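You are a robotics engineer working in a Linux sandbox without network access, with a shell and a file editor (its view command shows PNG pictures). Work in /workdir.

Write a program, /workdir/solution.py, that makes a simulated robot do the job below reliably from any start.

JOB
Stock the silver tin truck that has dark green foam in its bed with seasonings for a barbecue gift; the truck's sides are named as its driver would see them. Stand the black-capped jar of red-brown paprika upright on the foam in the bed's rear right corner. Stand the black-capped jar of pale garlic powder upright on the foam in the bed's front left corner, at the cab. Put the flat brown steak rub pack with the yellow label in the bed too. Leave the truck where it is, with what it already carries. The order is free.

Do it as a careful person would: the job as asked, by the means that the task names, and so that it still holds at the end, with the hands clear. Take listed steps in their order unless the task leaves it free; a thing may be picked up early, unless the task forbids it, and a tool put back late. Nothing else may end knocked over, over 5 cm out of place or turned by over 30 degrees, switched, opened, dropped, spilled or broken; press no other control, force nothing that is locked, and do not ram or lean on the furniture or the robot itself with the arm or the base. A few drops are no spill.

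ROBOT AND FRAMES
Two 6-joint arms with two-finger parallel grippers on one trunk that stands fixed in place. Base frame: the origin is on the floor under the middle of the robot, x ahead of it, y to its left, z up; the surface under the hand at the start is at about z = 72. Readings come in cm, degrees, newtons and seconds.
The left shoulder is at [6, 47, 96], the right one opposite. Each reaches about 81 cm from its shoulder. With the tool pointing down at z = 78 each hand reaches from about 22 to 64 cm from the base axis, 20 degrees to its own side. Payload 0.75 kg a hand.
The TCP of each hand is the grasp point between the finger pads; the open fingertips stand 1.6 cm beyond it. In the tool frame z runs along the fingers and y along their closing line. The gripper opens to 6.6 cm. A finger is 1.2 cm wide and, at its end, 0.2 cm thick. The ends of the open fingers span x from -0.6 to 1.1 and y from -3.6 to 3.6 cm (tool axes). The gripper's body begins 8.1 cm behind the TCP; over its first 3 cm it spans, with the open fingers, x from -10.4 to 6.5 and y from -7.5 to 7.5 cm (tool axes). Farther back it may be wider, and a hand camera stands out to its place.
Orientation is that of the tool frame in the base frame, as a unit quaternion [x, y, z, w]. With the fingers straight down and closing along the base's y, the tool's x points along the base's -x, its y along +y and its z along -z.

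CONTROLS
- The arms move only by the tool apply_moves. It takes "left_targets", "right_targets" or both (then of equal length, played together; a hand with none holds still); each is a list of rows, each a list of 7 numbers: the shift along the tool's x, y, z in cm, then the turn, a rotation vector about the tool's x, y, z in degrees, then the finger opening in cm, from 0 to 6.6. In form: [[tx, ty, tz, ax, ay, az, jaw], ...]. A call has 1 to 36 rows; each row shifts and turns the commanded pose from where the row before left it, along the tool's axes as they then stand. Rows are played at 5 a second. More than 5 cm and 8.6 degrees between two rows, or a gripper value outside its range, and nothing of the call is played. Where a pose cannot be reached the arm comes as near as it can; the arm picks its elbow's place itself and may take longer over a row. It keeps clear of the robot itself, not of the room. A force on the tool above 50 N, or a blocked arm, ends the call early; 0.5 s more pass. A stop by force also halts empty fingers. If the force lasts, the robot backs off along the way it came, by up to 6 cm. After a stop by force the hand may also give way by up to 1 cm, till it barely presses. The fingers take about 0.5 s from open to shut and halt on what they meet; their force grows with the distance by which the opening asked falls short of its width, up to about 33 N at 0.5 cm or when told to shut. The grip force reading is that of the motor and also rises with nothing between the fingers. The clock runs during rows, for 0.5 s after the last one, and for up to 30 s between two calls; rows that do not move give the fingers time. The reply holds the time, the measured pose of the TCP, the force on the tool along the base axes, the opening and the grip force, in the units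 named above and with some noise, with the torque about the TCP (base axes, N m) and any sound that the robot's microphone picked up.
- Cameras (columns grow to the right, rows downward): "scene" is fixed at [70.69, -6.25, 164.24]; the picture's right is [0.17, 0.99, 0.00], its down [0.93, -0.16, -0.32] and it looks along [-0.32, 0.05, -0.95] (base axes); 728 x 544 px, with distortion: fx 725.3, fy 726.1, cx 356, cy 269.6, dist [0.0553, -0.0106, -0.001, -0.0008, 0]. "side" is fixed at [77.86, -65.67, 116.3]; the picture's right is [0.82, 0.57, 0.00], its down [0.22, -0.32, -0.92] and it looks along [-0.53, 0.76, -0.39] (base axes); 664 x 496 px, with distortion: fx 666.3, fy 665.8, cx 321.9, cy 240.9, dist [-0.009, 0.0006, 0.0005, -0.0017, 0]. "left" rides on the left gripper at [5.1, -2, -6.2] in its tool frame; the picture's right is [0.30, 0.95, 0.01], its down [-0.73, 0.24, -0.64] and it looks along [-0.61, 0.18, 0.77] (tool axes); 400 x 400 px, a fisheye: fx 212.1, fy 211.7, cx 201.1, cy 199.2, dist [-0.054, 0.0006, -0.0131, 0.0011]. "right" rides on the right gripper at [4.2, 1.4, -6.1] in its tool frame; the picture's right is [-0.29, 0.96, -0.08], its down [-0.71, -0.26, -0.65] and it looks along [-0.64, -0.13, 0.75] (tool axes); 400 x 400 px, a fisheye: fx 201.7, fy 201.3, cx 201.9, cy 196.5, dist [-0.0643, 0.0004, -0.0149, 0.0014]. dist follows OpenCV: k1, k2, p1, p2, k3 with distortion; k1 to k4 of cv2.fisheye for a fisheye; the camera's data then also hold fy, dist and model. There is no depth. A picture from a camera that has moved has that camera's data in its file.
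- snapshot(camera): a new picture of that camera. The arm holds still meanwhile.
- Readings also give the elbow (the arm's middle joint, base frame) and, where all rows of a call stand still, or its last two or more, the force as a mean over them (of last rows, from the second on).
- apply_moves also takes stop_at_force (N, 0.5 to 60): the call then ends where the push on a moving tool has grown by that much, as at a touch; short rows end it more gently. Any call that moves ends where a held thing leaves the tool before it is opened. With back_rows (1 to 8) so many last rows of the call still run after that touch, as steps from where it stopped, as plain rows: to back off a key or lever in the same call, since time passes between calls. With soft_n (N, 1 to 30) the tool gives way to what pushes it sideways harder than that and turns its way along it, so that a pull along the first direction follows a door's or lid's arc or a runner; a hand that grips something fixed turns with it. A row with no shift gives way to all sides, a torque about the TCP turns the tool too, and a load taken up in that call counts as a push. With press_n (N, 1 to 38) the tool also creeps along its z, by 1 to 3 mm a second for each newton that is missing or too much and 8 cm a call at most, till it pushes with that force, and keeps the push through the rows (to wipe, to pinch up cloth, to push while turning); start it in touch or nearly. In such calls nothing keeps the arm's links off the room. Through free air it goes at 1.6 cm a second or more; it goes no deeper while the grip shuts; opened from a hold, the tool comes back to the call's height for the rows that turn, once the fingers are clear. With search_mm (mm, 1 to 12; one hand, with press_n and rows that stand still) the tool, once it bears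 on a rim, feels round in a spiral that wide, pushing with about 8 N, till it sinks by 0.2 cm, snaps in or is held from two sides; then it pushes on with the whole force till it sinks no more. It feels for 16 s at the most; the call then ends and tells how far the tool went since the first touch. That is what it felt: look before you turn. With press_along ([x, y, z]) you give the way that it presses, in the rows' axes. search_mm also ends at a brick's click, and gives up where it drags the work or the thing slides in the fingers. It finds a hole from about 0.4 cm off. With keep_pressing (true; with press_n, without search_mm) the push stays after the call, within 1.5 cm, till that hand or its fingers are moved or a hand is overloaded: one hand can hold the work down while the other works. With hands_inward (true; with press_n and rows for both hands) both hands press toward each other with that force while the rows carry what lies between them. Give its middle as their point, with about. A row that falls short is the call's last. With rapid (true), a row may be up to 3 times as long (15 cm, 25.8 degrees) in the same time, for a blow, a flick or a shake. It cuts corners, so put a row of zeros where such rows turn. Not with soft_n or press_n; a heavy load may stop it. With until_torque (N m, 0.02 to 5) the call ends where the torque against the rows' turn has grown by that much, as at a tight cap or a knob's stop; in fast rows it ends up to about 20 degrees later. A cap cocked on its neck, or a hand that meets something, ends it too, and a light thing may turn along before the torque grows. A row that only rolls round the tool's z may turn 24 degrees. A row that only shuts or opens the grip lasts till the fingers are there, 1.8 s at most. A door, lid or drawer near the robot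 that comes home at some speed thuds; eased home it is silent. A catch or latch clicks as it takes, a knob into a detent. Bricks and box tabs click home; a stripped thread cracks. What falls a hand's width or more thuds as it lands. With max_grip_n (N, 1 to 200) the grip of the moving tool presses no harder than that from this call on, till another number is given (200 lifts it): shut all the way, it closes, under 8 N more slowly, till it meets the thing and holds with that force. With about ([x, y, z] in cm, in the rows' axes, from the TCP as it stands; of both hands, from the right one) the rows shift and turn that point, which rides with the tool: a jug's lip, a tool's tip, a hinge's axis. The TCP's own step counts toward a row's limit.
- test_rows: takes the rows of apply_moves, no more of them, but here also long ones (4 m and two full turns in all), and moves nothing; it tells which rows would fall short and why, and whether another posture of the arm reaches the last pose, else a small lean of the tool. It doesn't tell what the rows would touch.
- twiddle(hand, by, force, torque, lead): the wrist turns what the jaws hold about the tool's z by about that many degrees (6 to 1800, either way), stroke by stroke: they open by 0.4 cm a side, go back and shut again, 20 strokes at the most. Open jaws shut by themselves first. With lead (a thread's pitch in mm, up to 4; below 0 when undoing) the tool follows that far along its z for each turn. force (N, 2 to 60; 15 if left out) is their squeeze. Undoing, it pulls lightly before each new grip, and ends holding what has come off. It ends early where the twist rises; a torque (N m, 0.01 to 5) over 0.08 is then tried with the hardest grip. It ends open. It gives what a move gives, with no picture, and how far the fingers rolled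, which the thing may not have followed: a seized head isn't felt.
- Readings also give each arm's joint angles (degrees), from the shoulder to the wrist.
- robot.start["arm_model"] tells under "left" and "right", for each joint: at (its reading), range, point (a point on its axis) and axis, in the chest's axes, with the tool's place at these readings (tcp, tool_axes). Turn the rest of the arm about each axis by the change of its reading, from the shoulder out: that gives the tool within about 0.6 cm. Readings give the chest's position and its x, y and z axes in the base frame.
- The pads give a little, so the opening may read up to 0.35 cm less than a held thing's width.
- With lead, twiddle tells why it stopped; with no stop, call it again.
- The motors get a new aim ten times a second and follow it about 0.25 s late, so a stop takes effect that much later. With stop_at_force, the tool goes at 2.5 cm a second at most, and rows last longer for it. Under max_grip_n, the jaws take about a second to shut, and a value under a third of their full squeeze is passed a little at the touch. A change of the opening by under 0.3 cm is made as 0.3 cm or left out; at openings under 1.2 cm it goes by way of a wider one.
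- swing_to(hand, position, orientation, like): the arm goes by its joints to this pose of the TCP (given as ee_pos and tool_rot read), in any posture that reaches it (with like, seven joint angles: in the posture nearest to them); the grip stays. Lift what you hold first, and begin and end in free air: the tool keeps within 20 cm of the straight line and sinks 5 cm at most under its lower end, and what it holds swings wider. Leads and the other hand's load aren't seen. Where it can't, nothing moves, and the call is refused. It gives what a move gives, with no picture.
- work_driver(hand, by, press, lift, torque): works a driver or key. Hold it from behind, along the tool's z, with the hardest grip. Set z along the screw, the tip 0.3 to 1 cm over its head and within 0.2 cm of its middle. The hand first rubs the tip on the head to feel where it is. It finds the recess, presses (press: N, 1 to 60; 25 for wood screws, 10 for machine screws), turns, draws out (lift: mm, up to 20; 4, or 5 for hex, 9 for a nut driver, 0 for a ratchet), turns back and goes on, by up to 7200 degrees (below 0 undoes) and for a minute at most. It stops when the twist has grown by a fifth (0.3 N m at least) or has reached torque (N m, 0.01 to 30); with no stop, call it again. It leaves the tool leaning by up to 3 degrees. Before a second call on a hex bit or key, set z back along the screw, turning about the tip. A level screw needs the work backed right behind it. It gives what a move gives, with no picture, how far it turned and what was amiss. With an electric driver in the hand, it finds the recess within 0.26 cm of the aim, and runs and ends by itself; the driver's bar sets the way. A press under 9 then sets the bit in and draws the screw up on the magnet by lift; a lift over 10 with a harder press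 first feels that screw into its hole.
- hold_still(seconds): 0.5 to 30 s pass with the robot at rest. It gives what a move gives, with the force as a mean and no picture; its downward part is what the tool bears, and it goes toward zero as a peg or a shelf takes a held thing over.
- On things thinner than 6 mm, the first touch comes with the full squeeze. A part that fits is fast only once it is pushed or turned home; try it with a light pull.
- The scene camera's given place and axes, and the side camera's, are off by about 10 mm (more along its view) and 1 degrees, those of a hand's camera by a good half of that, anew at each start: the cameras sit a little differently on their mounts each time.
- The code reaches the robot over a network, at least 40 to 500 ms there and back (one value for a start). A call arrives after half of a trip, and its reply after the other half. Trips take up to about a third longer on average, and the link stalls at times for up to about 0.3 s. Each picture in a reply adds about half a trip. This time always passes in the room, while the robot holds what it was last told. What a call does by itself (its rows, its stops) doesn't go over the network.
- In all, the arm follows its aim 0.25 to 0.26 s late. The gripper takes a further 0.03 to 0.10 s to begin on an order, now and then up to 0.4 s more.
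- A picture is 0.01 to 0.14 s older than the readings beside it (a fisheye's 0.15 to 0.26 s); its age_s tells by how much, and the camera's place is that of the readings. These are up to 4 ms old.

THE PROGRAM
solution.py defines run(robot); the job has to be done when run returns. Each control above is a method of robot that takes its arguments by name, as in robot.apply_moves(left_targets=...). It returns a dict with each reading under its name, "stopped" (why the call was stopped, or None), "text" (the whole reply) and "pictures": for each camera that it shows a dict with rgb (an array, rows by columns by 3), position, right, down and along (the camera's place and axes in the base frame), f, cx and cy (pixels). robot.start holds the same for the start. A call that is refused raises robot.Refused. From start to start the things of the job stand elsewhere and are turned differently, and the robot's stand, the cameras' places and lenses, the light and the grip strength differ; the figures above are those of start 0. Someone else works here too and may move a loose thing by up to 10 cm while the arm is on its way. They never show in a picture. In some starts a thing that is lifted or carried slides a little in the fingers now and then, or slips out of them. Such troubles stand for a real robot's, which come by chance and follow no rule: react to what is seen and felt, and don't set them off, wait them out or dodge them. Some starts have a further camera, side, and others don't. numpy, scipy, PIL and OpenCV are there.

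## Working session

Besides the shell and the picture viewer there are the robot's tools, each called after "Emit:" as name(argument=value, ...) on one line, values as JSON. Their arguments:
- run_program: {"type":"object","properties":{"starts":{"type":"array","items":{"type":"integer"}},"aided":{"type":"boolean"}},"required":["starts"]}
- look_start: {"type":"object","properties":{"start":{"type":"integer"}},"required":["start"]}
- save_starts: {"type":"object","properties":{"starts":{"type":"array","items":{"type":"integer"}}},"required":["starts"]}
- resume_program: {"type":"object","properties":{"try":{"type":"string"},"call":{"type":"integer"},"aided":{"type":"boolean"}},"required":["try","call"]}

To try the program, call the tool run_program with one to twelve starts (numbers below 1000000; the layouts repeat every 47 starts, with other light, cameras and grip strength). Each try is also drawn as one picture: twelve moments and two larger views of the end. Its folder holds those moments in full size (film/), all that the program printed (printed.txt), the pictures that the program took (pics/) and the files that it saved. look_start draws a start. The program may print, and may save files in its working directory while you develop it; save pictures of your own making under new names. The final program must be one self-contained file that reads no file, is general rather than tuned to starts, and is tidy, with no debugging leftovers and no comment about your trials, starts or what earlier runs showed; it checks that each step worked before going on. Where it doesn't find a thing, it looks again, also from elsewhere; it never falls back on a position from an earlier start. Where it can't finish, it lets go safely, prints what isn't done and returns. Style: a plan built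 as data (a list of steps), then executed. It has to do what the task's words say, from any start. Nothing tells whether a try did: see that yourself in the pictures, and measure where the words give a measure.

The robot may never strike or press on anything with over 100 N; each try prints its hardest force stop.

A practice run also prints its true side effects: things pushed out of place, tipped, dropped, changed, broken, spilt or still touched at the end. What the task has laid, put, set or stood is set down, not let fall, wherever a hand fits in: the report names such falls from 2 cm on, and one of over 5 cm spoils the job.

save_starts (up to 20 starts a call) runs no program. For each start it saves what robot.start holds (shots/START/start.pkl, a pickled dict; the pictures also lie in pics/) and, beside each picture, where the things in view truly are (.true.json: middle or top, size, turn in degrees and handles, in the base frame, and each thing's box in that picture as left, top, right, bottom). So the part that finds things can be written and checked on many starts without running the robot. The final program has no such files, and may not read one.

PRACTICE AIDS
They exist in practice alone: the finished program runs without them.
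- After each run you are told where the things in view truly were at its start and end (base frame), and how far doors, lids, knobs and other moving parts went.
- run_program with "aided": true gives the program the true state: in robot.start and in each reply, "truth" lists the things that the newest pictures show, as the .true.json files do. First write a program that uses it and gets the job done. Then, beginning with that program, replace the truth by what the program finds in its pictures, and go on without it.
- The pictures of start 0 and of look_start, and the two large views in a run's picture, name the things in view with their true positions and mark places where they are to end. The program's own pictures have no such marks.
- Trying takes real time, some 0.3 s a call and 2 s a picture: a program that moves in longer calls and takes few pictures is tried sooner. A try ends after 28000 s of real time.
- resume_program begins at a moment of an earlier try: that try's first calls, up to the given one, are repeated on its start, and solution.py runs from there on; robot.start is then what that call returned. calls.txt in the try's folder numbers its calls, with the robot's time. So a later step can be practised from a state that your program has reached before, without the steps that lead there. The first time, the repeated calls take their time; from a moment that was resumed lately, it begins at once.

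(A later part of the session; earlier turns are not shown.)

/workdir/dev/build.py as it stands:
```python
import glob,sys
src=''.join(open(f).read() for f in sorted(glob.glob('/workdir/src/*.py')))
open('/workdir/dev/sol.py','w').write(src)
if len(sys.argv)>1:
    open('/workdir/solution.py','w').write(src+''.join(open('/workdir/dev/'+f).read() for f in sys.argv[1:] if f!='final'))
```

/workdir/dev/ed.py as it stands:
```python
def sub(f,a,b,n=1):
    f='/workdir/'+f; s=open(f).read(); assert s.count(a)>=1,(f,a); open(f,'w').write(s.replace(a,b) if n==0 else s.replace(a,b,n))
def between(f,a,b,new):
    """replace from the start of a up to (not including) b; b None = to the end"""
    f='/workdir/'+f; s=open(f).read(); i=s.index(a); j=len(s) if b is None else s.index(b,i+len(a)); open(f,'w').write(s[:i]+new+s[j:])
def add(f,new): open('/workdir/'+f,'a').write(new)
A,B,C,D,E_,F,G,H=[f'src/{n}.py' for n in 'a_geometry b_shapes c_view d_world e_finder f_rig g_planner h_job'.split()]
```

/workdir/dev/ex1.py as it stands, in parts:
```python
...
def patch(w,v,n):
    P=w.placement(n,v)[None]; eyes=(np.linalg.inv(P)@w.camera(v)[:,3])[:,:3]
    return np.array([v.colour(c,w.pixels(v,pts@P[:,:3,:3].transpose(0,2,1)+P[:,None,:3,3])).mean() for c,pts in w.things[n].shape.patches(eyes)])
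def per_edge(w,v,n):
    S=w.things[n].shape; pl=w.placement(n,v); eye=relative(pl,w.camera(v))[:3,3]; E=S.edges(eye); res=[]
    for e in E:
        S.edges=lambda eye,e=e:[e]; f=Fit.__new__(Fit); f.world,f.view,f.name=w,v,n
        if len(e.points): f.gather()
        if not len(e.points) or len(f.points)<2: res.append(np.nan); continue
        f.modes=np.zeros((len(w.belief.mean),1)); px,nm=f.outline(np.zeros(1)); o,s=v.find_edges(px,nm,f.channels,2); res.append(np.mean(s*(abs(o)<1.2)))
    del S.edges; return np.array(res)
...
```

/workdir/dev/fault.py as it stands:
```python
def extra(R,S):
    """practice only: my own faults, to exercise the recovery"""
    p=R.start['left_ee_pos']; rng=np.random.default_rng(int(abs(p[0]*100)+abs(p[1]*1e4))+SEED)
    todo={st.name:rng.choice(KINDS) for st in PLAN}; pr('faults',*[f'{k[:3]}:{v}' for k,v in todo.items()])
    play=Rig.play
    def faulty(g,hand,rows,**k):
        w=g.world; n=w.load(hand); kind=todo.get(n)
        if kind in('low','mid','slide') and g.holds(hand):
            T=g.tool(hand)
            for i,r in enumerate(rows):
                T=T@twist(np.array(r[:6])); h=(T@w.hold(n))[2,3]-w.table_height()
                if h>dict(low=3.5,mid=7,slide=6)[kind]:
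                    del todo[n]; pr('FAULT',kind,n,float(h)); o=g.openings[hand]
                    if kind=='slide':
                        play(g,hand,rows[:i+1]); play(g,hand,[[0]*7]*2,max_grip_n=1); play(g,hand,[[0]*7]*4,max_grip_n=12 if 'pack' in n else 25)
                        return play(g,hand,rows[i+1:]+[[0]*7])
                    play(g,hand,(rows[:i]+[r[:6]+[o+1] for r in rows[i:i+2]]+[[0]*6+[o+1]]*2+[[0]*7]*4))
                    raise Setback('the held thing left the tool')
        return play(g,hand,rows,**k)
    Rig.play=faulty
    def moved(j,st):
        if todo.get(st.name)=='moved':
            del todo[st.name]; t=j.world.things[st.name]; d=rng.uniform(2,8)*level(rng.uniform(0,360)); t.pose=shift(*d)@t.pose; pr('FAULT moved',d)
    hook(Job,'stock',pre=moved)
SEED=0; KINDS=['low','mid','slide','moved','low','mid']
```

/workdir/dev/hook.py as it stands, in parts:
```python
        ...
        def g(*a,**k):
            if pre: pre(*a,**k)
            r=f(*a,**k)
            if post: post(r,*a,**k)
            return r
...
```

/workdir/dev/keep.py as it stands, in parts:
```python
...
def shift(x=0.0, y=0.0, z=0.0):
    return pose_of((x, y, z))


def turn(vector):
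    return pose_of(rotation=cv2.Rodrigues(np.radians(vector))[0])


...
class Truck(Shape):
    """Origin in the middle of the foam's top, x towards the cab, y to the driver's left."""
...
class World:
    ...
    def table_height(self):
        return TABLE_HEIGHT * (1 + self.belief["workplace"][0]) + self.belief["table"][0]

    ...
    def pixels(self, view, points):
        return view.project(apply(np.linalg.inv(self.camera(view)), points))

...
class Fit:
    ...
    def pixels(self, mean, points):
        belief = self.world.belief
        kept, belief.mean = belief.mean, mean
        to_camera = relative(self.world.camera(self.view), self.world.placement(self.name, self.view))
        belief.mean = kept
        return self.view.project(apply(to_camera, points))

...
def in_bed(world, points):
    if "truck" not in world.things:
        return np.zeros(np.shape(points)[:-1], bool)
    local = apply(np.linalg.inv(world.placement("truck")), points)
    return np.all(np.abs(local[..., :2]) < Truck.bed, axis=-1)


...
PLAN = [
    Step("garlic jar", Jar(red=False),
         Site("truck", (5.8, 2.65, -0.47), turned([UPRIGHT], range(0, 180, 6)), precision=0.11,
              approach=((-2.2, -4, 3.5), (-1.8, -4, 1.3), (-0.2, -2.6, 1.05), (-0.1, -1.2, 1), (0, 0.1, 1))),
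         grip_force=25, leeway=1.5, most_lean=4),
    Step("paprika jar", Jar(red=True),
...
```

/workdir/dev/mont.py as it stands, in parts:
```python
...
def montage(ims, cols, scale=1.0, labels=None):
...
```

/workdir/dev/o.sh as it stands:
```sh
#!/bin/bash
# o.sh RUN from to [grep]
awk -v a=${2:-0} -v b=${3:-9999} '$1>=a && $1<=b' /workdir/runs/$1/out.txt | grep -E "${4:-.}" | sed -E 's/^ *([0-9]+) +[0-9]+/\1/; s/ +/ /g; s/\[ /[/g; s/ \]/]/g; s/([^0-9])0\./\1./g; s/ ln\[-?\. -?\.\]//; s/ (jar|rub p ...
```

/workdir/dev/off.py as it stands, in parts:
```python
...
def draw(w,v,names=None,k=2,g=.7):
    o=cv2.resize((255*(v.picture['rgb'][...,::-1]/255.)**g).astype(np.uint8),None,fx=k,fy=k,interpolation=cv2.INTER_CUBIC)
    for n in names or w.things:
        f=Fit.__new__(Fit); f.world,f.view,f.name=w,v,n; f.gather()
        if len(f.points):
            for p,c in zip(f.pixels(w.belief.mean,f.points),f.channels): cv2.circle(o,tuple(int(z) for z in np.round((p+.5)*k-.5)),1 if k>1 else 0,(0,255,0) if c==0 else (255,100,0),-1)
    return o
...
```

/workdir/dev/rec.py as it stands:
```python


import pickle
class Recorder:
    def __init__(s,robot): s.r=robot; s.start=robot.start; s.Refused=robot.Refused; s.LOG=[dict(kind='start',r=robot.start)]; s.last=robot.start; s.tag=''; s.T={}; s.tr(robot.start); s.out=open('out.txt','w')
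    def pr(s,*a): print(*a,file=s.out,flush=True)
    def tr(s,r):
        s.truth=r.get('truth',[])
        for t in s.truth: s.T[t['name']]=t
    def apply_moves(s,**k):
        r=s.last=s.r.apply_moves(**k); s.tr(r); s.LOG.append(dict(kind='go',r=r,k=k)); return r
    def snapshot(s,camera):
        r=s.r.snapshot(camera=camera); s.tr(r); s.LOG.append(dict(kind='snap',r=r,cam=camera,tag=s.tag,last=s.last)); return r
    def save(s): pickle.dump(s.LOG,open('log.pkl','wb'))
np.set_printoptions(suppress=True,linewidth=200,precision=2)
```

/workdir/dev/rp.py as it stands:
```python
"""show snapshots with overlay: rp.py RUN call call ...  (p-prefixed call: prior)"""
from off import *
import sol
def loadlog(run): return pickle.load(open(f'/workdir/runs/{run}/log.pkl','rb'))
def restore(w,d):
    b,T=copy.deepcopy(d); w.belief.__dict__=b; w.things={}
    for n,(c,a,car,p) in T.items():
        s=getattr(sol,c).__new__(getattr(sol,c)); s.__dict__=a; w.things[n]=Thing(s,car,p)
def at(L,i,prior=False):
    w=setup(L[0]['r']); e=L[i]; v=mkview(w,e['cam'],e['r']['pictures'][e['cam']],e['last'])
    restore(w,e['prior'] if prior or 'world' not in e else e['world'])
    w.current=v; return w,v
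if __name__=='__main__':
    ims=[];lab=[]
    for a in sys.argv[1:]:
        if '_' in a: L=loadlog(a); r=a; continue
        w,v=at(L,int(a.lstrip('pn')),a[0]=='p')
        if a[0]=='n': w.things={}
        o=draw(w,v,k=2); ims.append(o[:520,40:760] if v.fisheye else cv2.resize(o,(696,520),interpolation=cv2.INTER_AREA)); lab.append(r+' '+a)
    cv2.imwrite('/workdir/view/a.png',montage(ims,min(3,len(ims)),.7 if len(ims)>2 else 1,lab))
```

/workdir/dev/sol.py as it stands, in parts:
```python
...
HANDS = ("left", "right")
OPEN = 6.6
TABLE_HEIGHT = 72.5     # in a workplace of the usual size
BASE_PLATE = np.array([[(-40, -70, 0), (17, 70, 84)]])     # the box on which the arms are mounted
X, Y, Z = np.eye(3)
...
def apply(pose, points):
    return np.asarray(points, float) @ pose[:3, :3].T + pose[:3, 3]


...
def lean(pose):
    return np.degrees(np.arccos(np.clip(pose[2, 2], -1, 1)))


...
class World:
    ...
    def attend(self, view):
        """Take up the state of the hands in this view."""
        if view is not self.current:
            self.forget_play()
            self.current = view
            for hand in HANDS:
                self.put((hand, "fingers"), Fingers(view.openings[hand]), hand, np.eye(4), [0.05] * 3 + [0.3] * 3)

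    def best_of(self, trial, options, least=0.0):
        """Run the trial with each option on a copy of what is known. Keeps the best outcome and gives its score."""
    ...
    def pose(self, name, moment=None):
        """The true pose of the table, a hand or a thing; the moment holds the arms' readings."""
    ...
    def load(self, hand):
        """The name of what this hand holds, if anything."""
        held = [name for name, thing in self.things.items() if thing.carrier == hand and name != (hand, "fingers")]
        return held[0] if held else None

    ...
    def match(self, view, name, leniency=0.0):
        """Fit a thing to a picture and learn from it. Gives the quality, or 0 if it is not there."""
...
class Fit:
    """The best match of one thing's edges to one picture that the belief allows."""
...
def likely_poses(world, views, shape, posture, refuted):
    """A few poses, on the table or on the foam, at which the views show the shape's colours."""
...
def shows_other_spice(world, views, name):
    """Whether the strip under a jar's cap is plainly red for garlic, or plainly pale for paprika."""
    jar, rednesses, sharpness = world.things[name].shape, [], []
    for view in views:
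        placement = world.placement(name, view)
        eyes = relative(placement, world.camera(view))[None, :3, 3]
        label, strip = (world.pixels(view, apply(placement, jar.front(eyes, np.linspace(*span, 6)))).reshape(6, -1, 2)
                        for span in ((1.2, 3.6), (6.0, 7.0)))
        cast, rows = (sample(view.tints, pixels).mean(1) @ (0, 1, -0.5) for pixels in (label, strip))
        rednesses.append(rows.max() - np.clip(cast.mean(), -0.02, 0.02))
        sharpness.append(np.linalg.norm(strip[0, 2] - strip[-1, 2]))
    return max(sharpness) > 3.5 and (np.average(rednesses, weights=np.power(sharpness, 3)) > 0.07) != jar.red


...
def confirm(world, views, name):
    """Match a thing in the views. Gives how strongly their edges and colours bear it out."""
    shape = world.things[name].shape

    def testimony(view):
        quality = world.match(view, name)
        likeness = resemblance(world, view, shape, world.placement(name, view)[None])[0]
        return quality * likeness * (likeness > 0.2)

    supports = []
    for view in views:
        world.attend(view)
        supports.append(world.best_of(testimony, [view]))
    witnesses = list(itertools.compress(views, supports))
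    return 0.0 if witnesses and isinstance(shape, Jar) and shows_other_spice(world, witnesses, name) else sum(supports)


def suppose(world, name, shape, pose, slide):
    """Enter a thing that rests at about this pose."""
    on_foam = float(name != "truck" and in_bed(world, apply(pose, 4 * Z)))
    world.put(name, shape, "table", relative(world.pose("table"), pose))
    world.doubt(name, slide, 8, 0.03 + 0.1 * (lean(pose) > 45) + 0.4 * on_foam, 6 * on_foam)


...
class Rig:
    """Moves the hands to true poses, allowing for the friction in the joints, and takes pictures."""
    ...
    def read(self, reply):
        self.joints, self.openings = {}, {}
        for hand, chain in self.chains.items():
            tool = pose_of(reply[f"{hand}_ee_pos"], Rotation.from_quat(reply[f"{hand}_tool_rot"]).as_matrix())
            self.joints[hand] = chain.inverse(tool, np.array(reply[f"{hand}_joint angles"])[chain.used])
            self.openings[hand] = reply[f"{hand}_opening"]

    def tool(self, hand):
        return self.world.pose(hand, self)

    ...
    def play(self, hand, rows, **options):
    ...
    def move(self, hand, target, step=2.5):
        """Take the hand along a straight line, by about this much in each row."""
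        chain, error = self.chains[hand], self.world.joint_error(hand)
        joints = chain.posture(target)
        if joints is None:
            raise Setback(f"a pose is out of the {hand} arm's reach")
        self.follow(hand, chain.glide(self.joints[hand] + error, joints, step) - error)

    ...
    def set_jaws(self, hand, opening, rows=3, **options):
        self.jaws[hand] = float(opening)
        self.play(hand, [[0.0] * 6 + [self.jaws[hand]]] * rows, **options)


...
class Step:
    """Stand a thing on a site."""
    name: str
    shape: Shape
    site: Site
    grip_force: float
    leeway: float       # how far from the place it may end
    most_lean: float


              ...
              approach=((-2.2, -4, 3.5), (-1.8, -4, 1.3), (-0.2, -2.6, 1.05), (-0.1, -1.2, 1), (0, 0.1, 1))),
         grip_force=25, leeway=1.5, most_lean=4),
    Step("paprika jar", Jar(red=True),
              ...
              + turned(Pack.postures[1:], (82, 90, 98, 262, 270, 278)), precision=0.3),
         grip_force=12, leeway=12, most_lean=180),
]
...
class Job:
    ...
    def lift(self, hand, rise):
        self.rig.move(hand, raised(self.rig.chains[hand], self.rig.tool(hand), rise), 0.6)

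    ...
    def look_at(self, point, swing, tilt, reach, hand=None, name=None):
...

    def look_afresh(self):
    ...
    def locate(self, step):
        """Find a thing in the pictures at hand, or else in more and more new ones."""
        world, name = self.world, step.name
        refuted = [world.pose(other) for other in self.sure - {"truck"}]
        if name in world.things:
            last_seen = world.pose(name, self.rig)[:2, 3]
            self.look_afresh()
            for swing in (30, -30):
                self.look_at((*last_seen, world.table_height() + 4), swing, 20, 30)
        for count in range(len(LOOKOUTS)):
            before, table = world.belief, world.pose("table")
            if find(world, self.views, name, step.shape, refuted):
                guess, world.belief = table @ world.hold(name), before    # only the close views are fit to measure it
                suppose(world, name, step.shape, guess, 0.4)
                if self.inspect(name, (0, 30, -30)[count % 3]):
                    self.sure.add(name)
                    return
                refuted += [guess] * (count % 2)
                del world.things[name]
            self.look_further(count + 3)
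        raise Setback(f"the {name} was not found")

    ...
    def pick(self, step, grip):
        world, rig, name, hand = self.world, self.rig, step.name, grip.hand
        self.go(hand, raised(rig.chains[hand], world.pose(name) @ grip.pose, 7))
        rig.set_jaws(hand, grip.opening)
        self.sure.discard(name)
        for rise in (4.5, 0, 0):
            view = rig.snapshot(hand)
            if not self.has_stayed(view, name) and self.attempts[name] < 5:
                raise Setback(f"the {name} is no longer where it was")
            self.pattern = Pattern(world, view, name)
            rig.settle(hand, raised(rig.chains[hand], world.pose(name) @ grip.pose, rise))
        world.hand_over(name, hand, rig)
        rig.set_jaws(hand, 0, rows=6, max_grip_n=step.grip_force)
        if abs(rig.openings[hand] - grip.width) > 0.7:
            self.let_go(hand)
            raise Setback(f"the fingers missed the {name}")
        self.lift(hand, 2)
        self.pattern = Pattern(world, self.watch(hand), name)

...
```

```bash
cd /workdir/dev && cp keep.py ../solution.py && cat > ft.py <<'E'
"""true-pose fits: ft.py RUN thing calls..."""
from ex1 import *
def truepose(w,t,n):
    S=dict((s.name,s.shape) for s in PLAN)[n]
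    return S,[shift(*t['centre'][:2],w.table_height()+Truck.foot*in_bed(w,t['centre']))@turn((t['yaw']+f)*Z)@p for f in (0,90,180,270) for p in (S.postures[1:] if t['tilt']>45 else S.postures[:1])]
def crop(w,v,n,c,k=3,names=None):
    o=draw(w,v,[n] if n else ['truck'],k=k,g=.8); c=(w.pixels(v,np.array(c,float))*k).astype(int); o=cv2.copyMakeBorder(o,150,150,150,150,0); c=np.clip(c,0,np.array(o.shape[1::-1])-300)
    return o[c[1]:c[1]+300,c[0]:c[0]+300]
if __name__=='__main__':
    L=loadlog(sys.argv[1]); n=[s.name for s in PLAN if s.name.startswith(sys.argv[2])][0]; ims=[]
    for i in map(int,sys.argv[3:]):
        t=[t for e in L[:i+1] for t in e['r'].get('truth',[]) if t['name']==n][-1]; w,v=at(L,i,True); print(i,t['centre'],t['yaw'],t['tilt'])
        ims.append(crop(w,v,None,t['centre']))
    cv2.imwrite('/workdir/view/a.png',montage(ims,5,1,sys.argv[3:]))
E
OMP_NUM_THREADS=1 python3 ft.py 016_start6 pap 200 202 205 208 211 213 216 218 227 230 2>&1 | tail
```

```text
218 [53.5, -23.6, 75.8] -97.0 90
227 [53.5, -23.6, 75.8] -97.0 90
Traceback (most recent call last):
  File "/workdir/dev/ft.py", line 12, in <module>
    t=[t for e in L[:i+1] for t in e['r'].get('truth',[]) if t['name']==n][-1]; w,v=at(L,i,True); print(i,t['centre'],t['yaw'],t['tilt'])
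                                                                                    ~~^^^^^^^^^^
  File "/workdir/dev/rp.py", line 10, in at
    w=setup(L[0]['r']); e=L[i]; v=mkview(w,e['cam'],e['r']['pictures'][e['cam']],e['last'])
                                           ~^^^^^^^
KeyError: 'cam'
```

```bash
cd /workdir/dev && OMP_NUM_THREADS=1 python3 ft.py 016_start6 pap 200 202 205 208 211 213 216 218 227 232 2>&1 | tail
```

```text
200 [53.5, -23.6, 75.8] -97.0 90
202 [53.5, -23.6, 75.8] -97.0 90
205 [53.5, -23.6, 75.8] -97.0 90
208 [53.5, -23.6, 75.8] -97.0 90
211 [53.5, -23.6, 75.8] -97.0 90
213 [53.5, -23.6, 75.8] -97.0 90
216 [53.5, -23.6, 75.8] -97.0 90
218 [53.5, -23.6, 75.8] -97.0 90
227 [53.5, -23.6, 75.8] -97.0 90
232 [53.5, -23.6, 75.8] -97.0 90
```

View /workdir/view/a.png

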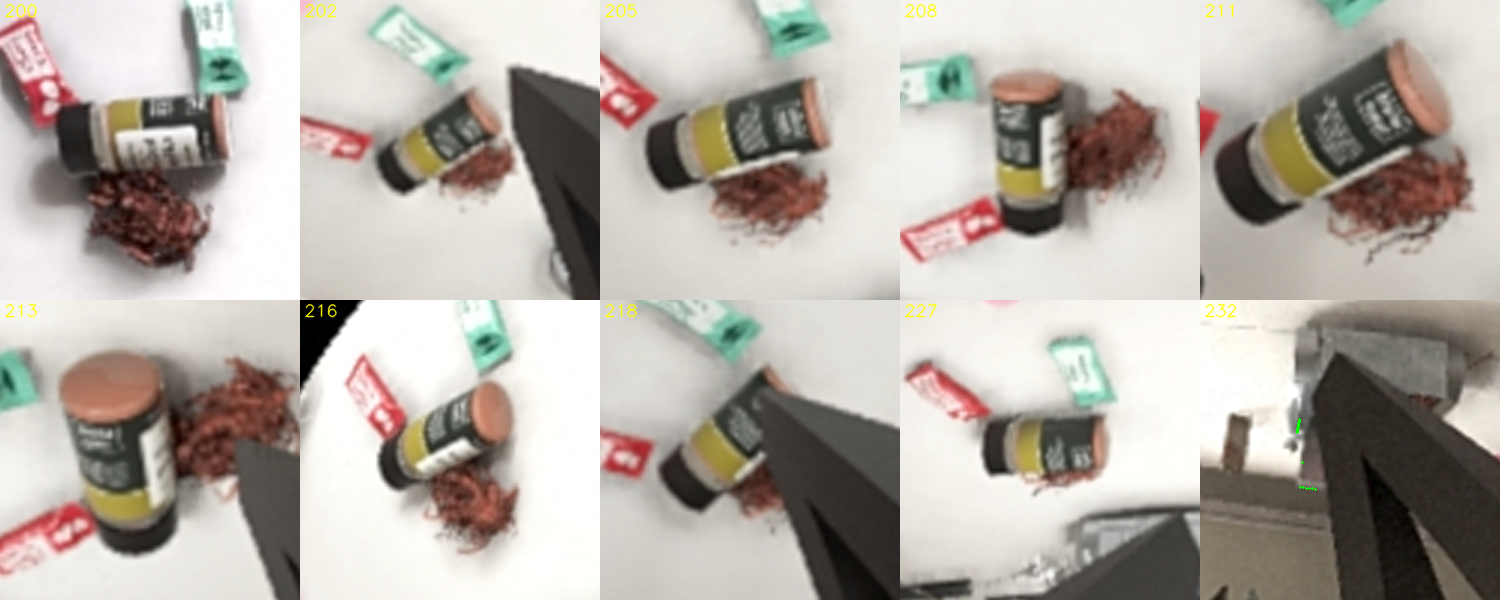

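```bash
cd /workdir/dev && cat > f2.py <<'E'
"""f2.py RUN thing calls : replay find"""
from ft import *
import sol
L=loadlog(sys.argv[1]); st=[s for s in PLAN if s.name.startswith(sys.argv[2])][0]; n=st.name; I=list(map(int,sys.argv[3:]))
V=[at(L,i,True)[1] for i in I]; w,_=at(L,I[-1],True); t=[t for e in L[:I[-1]+1] for t in e['r'].get('truth',[]) if t['name']==n][-1]
w.things.pop(n,None)
for posture in st.shape.postures:
  for p in likely_poses(w,V,st.shape,posture,[]):
    c=apply(p,4.4*Z); d=np.linalg.norm(c-t['centre']); print(round(lean(p)),c,round(d,1))
    if d<3:
        def tr(_):
            suppose(w,n,st.shape,p,.7)
            for i,v in zip(I,V):
                w.attend(v); q=Fit(w,v,n).quality; w.match(v,n); print('  ',i,round(q,2),*[f'{x:.1f}'.lstrip('0') for x in per_edge(w,v,n)],'|',patch(w,v,n),isinstance(st.shape,Jar) and shows_other_spice(w,[v],n))
            return 0
        w.best_of(tr,[0])
E
OMP_NUM_THREADS=1 python3 f2.py 016_start6 pap 200 202 205 208 211 213;  W=120 ./o.sh 016_start11 100 160 'pat|grip|insp|trk'; W=120 ./o.sh 016_start6 107 145 'pat|grip|insp|trk'
```

```text
0 [51.5  5.  83. ] 29.6
0 [54.5  11.   78.45] 34.7
0 [54.   17.   78.45] 40.7
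0 [20.   15.5  78.45] 51.6
90 [ 53.   -25.    76.05] 1.5
   200 0.74 1.0 .7 1.0 .5 .8 .2 1.0 1.0 | [0.99 0.82 0.91 0.98] True
   202 0.89 1.0 .9 1.0 1.0 1.0 .8 1.0 1.0 | [0.79 1.   1.   1.  ] True
   205 0.81 1.0 .7 1.0 1.0 1.0 .2 1.0 1.0 | [0.89 0.88 1.   0.93] True
   208 0.8 1.0 .9 1.0 .7 .8 .1 1.0 1.0 | [0.6  0.8  0.95 1.  ] True
   211 0.78 1.0 1.0 .8 .8 1.0 .2 1.0 1.0 | [0.6  0.64 1.   0.98] True
   213 0.59 1.0 .8 .6 .7 .8 .1 .2 .9 | [0.46 1.   0.92 0.88] True
90 [ 56.   -25.    76.05] 2.9
   200 0.41 .3 .1 1.0 .2 .0 .6 .0 .1 | [0.22 0.06 0.91 0.8 ] True
   202 0.46 .4 .1 .9 .0 1.0 1.0 .5 .8 | [0.14 0.5  0.55 0.67] True
   205 0.53 .6 .1 1.0 .0 1.0 1.0 .2 .5 | [0.49 0.49 0.51 0.92] True
   208 0.6 1.0 1.0 .1 .0 1.0 1.0 .8 .2 | [0.   0.59 0.13 0.45] True
   211 0.58 1.0 1.0 .1 .0 1.0 1.0 .8 .4 | [0.   0.59 0.06 0.28] True
   213 0.47 .8 .9 .1 .0 1.0 .6 .3 .2 | [0.   0.52 0.15 0.59] True
90 [52.    7.96 80.6 ] 32.0
90 [55.04 13.86 76.05] 37.5
106 insp gar l 1.21 [1.21 1.19 1.21 1.19] est[-15.21 -14.43 -2.72] ln90 err[.08 .03 -.22] tilt90 low-5.4 [-1. -1.]
106 grip gar ideal 1.64 left -55 7.67 4.17
106 grip gar 5.85 left -55 7.67 4.17
106 grip gar 4.12 right -55 7.67 4.17
112 trk gar r .93 [.93 .93 .94] est[-15.28 -14.48 -2.71] ln90 err[.02 -.01 -.21] tilt90 low-5.4
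115 trk gar r .90 [.9 .9 .9] est[-15.27 -14.5 -2.7] ln90 err[.03 -.04 -.2] tilt90 low-5.4
125 trk gar r .86 [.86 .86 .85] est[-15.32 -14.56 -2.7] ln90 err[.01 -.08 -.2] tilt90 low-5.4
137 pat gar .77 est[-15.32 -14.75 -1.25] ln89 err[.06 -.08 -.18] tilt89 low-4.0
141 pat gar .55 est[3.71 -24.11 3.49] ln1 err[-.15 .23 .14] tilt1 low3.3
143 pat gar .57 est[3.65 -23.99 -.91] ln0 err[-.11 .17 .14] tilt1 low-1.1
145 pat gar .39 [. -.1 -.3 . 7.5 .2] est[3.83 -23.98 -3.06] ln0 err[-.09 .23 .09] tilt1 low-3.2
145 trk gar r .00 [. . .] est[3.83 -23.98 -3.06] ln0 err[-.09 .23 .09] tilt1 low-3.2
148 pat gar .32 est[3.67 -23.84 -4.43] ln0 err[-.17 .23 .12] tilt1 low-4.6
148 trk gar r .00 [. . .] est[3.67 -23.84 -4.43] ln0 err[-.17 .23 .12] tilt1 low-4.6
152 pat gar .35 [-.1 . -. -2.7 -6.2 18.2] est[3.67 -23.84 -4.43] ln0 err[-.08 .19 .12] tilt0 low-4.6
159 insp gar l .99 [.98 .99 .98 .99] est[3.59 -23.93 -4.44] ln0 err[-.16 .1 .11] tilt0 low-4.6 [-1. -1.]
159 grip gar ideal .45 left 32 8.14 4.17
159 grip gar .57 left 32 8.14 4.17
107 insp gar l .97 [.97 .94 .97 .98] est[-23.27 -9.19 -2.68] ln90 err[.01 .02 -.08] tilt90 low-4.8 [1. 2.]
107 grip gar ideal 1.48 left -55 7.90 4.25
107 grip gar 5.23 left 55 9.07 4.25
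107 grip gar 3.60 left 55 8.47 4.25
111 trk gar l .86 [.86 .86 .86] est[-23.31 -9.19 -2.67] ln90 err[-.03 .01 -.07] tilt90 low-4.8
113 trk gar l .82 [.82 .82 .8] est[-23.31 -9.19 -2.66] ln90 err[-.04 .01 -.06] tilt90 low-4.8
115 trk gar l .67 [.67 .68 .68] est[-23.33 -9.15 -2.65] ln90 err[-.06 .05 -.05] tilt90 low-4.8
119 pat gar .96 est[-23.32 -9.23 -.7] ln90 err[-.05 .07 .02] tilt89 low-2.9
124 pat gar .39 est[9.51 -18.05 3.06] ln0 err[.1 .15 -.04] tilt1 low3.0
124 trk gar l .38 [.38 .42 .43] est[9.51 -18.07 3.05] ln1 err[.1 .14 -.05] tilt1 low3.0
126 pat gar .38 est[9.63 -18.04 -.94] ln1 err[.11 .1 -.04] tilt1 low-1.0
126 trk gar l .55 [.55 .57 .57] est[9.63 -18.05 -.94] ln1 err[.11 .1 -.04] tilt1 low-1.0
128 pat gar .34 est[9.96 -17.72 -3.06] ln1 err[.03 .16 -.06] tilt1 low-3.1
128 trk gar l .49 [.49 .48 .5] est[9.97 -17.73 -3.05] ln1 err[.03 .16 -.05] tilt1 low-3.1
131 pat gar .32 est[10. -17.67 -4.62] ln0 err[.09 .13 -.02] tilt0 low-4.6
131 trk gar l .50 [.49 .56 .56] est[9.99 -17.7 -4.55] ln1 err[.05 .19 .05] tilt0 low-4.6
135 pat gar .10 [-. . -. 2.3 .4 .5] est[9.99 -17.7 -4.55] ln1 err[.05 .19 .05] tilt0 low-4.6
142 insp gar r 1.10 [1.09 1.1 1.09 1.09] est[9.91 -17.79 -4.56] ln1 err[-.03 .1 .04] tilt0 low-4.6 [2. 1.]
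142 grip gar ideal .13 left 25 8.28 4.27
142 grip gar .15 left 25 8.28 4.27
```

```bash
cd /workdir/dev && cat > e.py <<'E'
from ed import *
sub(E_,'''    return 0.0 if witnesses and isinstance(shape, Jar) and shows_other_spice(world, witnesses, name) else sum(supports)
''','''    is_standing_jar = isinstance(shape, Jar) and lean(world.pose(name, views[0])) < 45 if witnesses else False
    return 0.0 if is_standing_jar and shows_other_spice(world, witnesses, name) else sum(supports)
''')
between(E_,'    is_standing_jar','\n\n\ndef suppose','''    if witnesses and isinstance(shape, Jar) and lean(world.pose(name, views[0])) < 45:
        return 0.0 if shows_other_spice(world, witnesses, name) else sum(supports)
    return sum(supports)''')
sub(E_,"under a jar's cap","under a standing jar's cap")
sub(H,'''        if name in world.things:
            last_seen = world.pose(name, self.rig)[:2, 3]
            self.look_afresh()
            for swing in (30, -30):
                self.look_at((*last_seen, world.table_height() + 4), swing, 20, 30)
''','''        if self.attempts[name]:
            self.look_afresh()
        if name in world.things:
            for swing in (30, -30):
                self.look_at((*world.pose(name)[:2, 3], world.table_height() + 4), swing, 20, 30)
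''')
sub(H,'max_grip_n=step.grip_force)','max_grip_n=GENTLE_GRIP)')
sub(H,'''        self.lift(hand, 2)
''','''        rig.set_jaws(hand, 0, rows=2, max_grip_n=FULL_GRIP)
        self.lift(hand, 2)
''')
sub(H,'    grip_force: float\n','')
sub(H,'grip_force=25, ','',0); sub(H,'grip_force=12, ','')
sub(A,'OPEN = 6.6\n','OPEN = 6.6\nGENTLE_GRIP, FULL_GRIP = 15, 200    # limits in newtons, for closing on a thing and for carrying it\n')
s=open('fault.py').read()
a=s.index("                        play(g,hand,rows[:i+1])"); b=s.index("                    play(g,hand,(rows[:i]+")
s=s[:a]+'''                        d=rng.uniform(.7,1.3); t=g.tool(hand); g.move(hand,shift(z=-d)@t); play(g,hand,[[0]*6+[o+.4]]*2+[[0]*7]*4); g.move(hand,t)
                        return play(g,hand,rows)
'''+s[b:]
s=s.replace("    play=Rig.play\n","    if list(p) in PLAIN: todo.clear()\n    play=Rig.play\n")
import pickle
s+=f"PLAIN={[list(pickle.load(open(f'../shots/{k}/start.pkl','rb'))['left_ee_pos']) for k in (3,11)]}\n"
s=s.replace("SEED=0; KINDS=['low','mid','slide','moved','low','mid']","SEED=1; KINDS=['slide','mid','slide']")
open('fault.py','w').write(s)
E
python3 e.py; tail -2 fault.py; python3 build.py rec.py hook.py fault.py
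```

```text
SEED=1; KINDS=['slide','mid','slide']
PLAIN=[[34.18, 9.26, 100.08], [32.21, 14.85, 101.53]]
```

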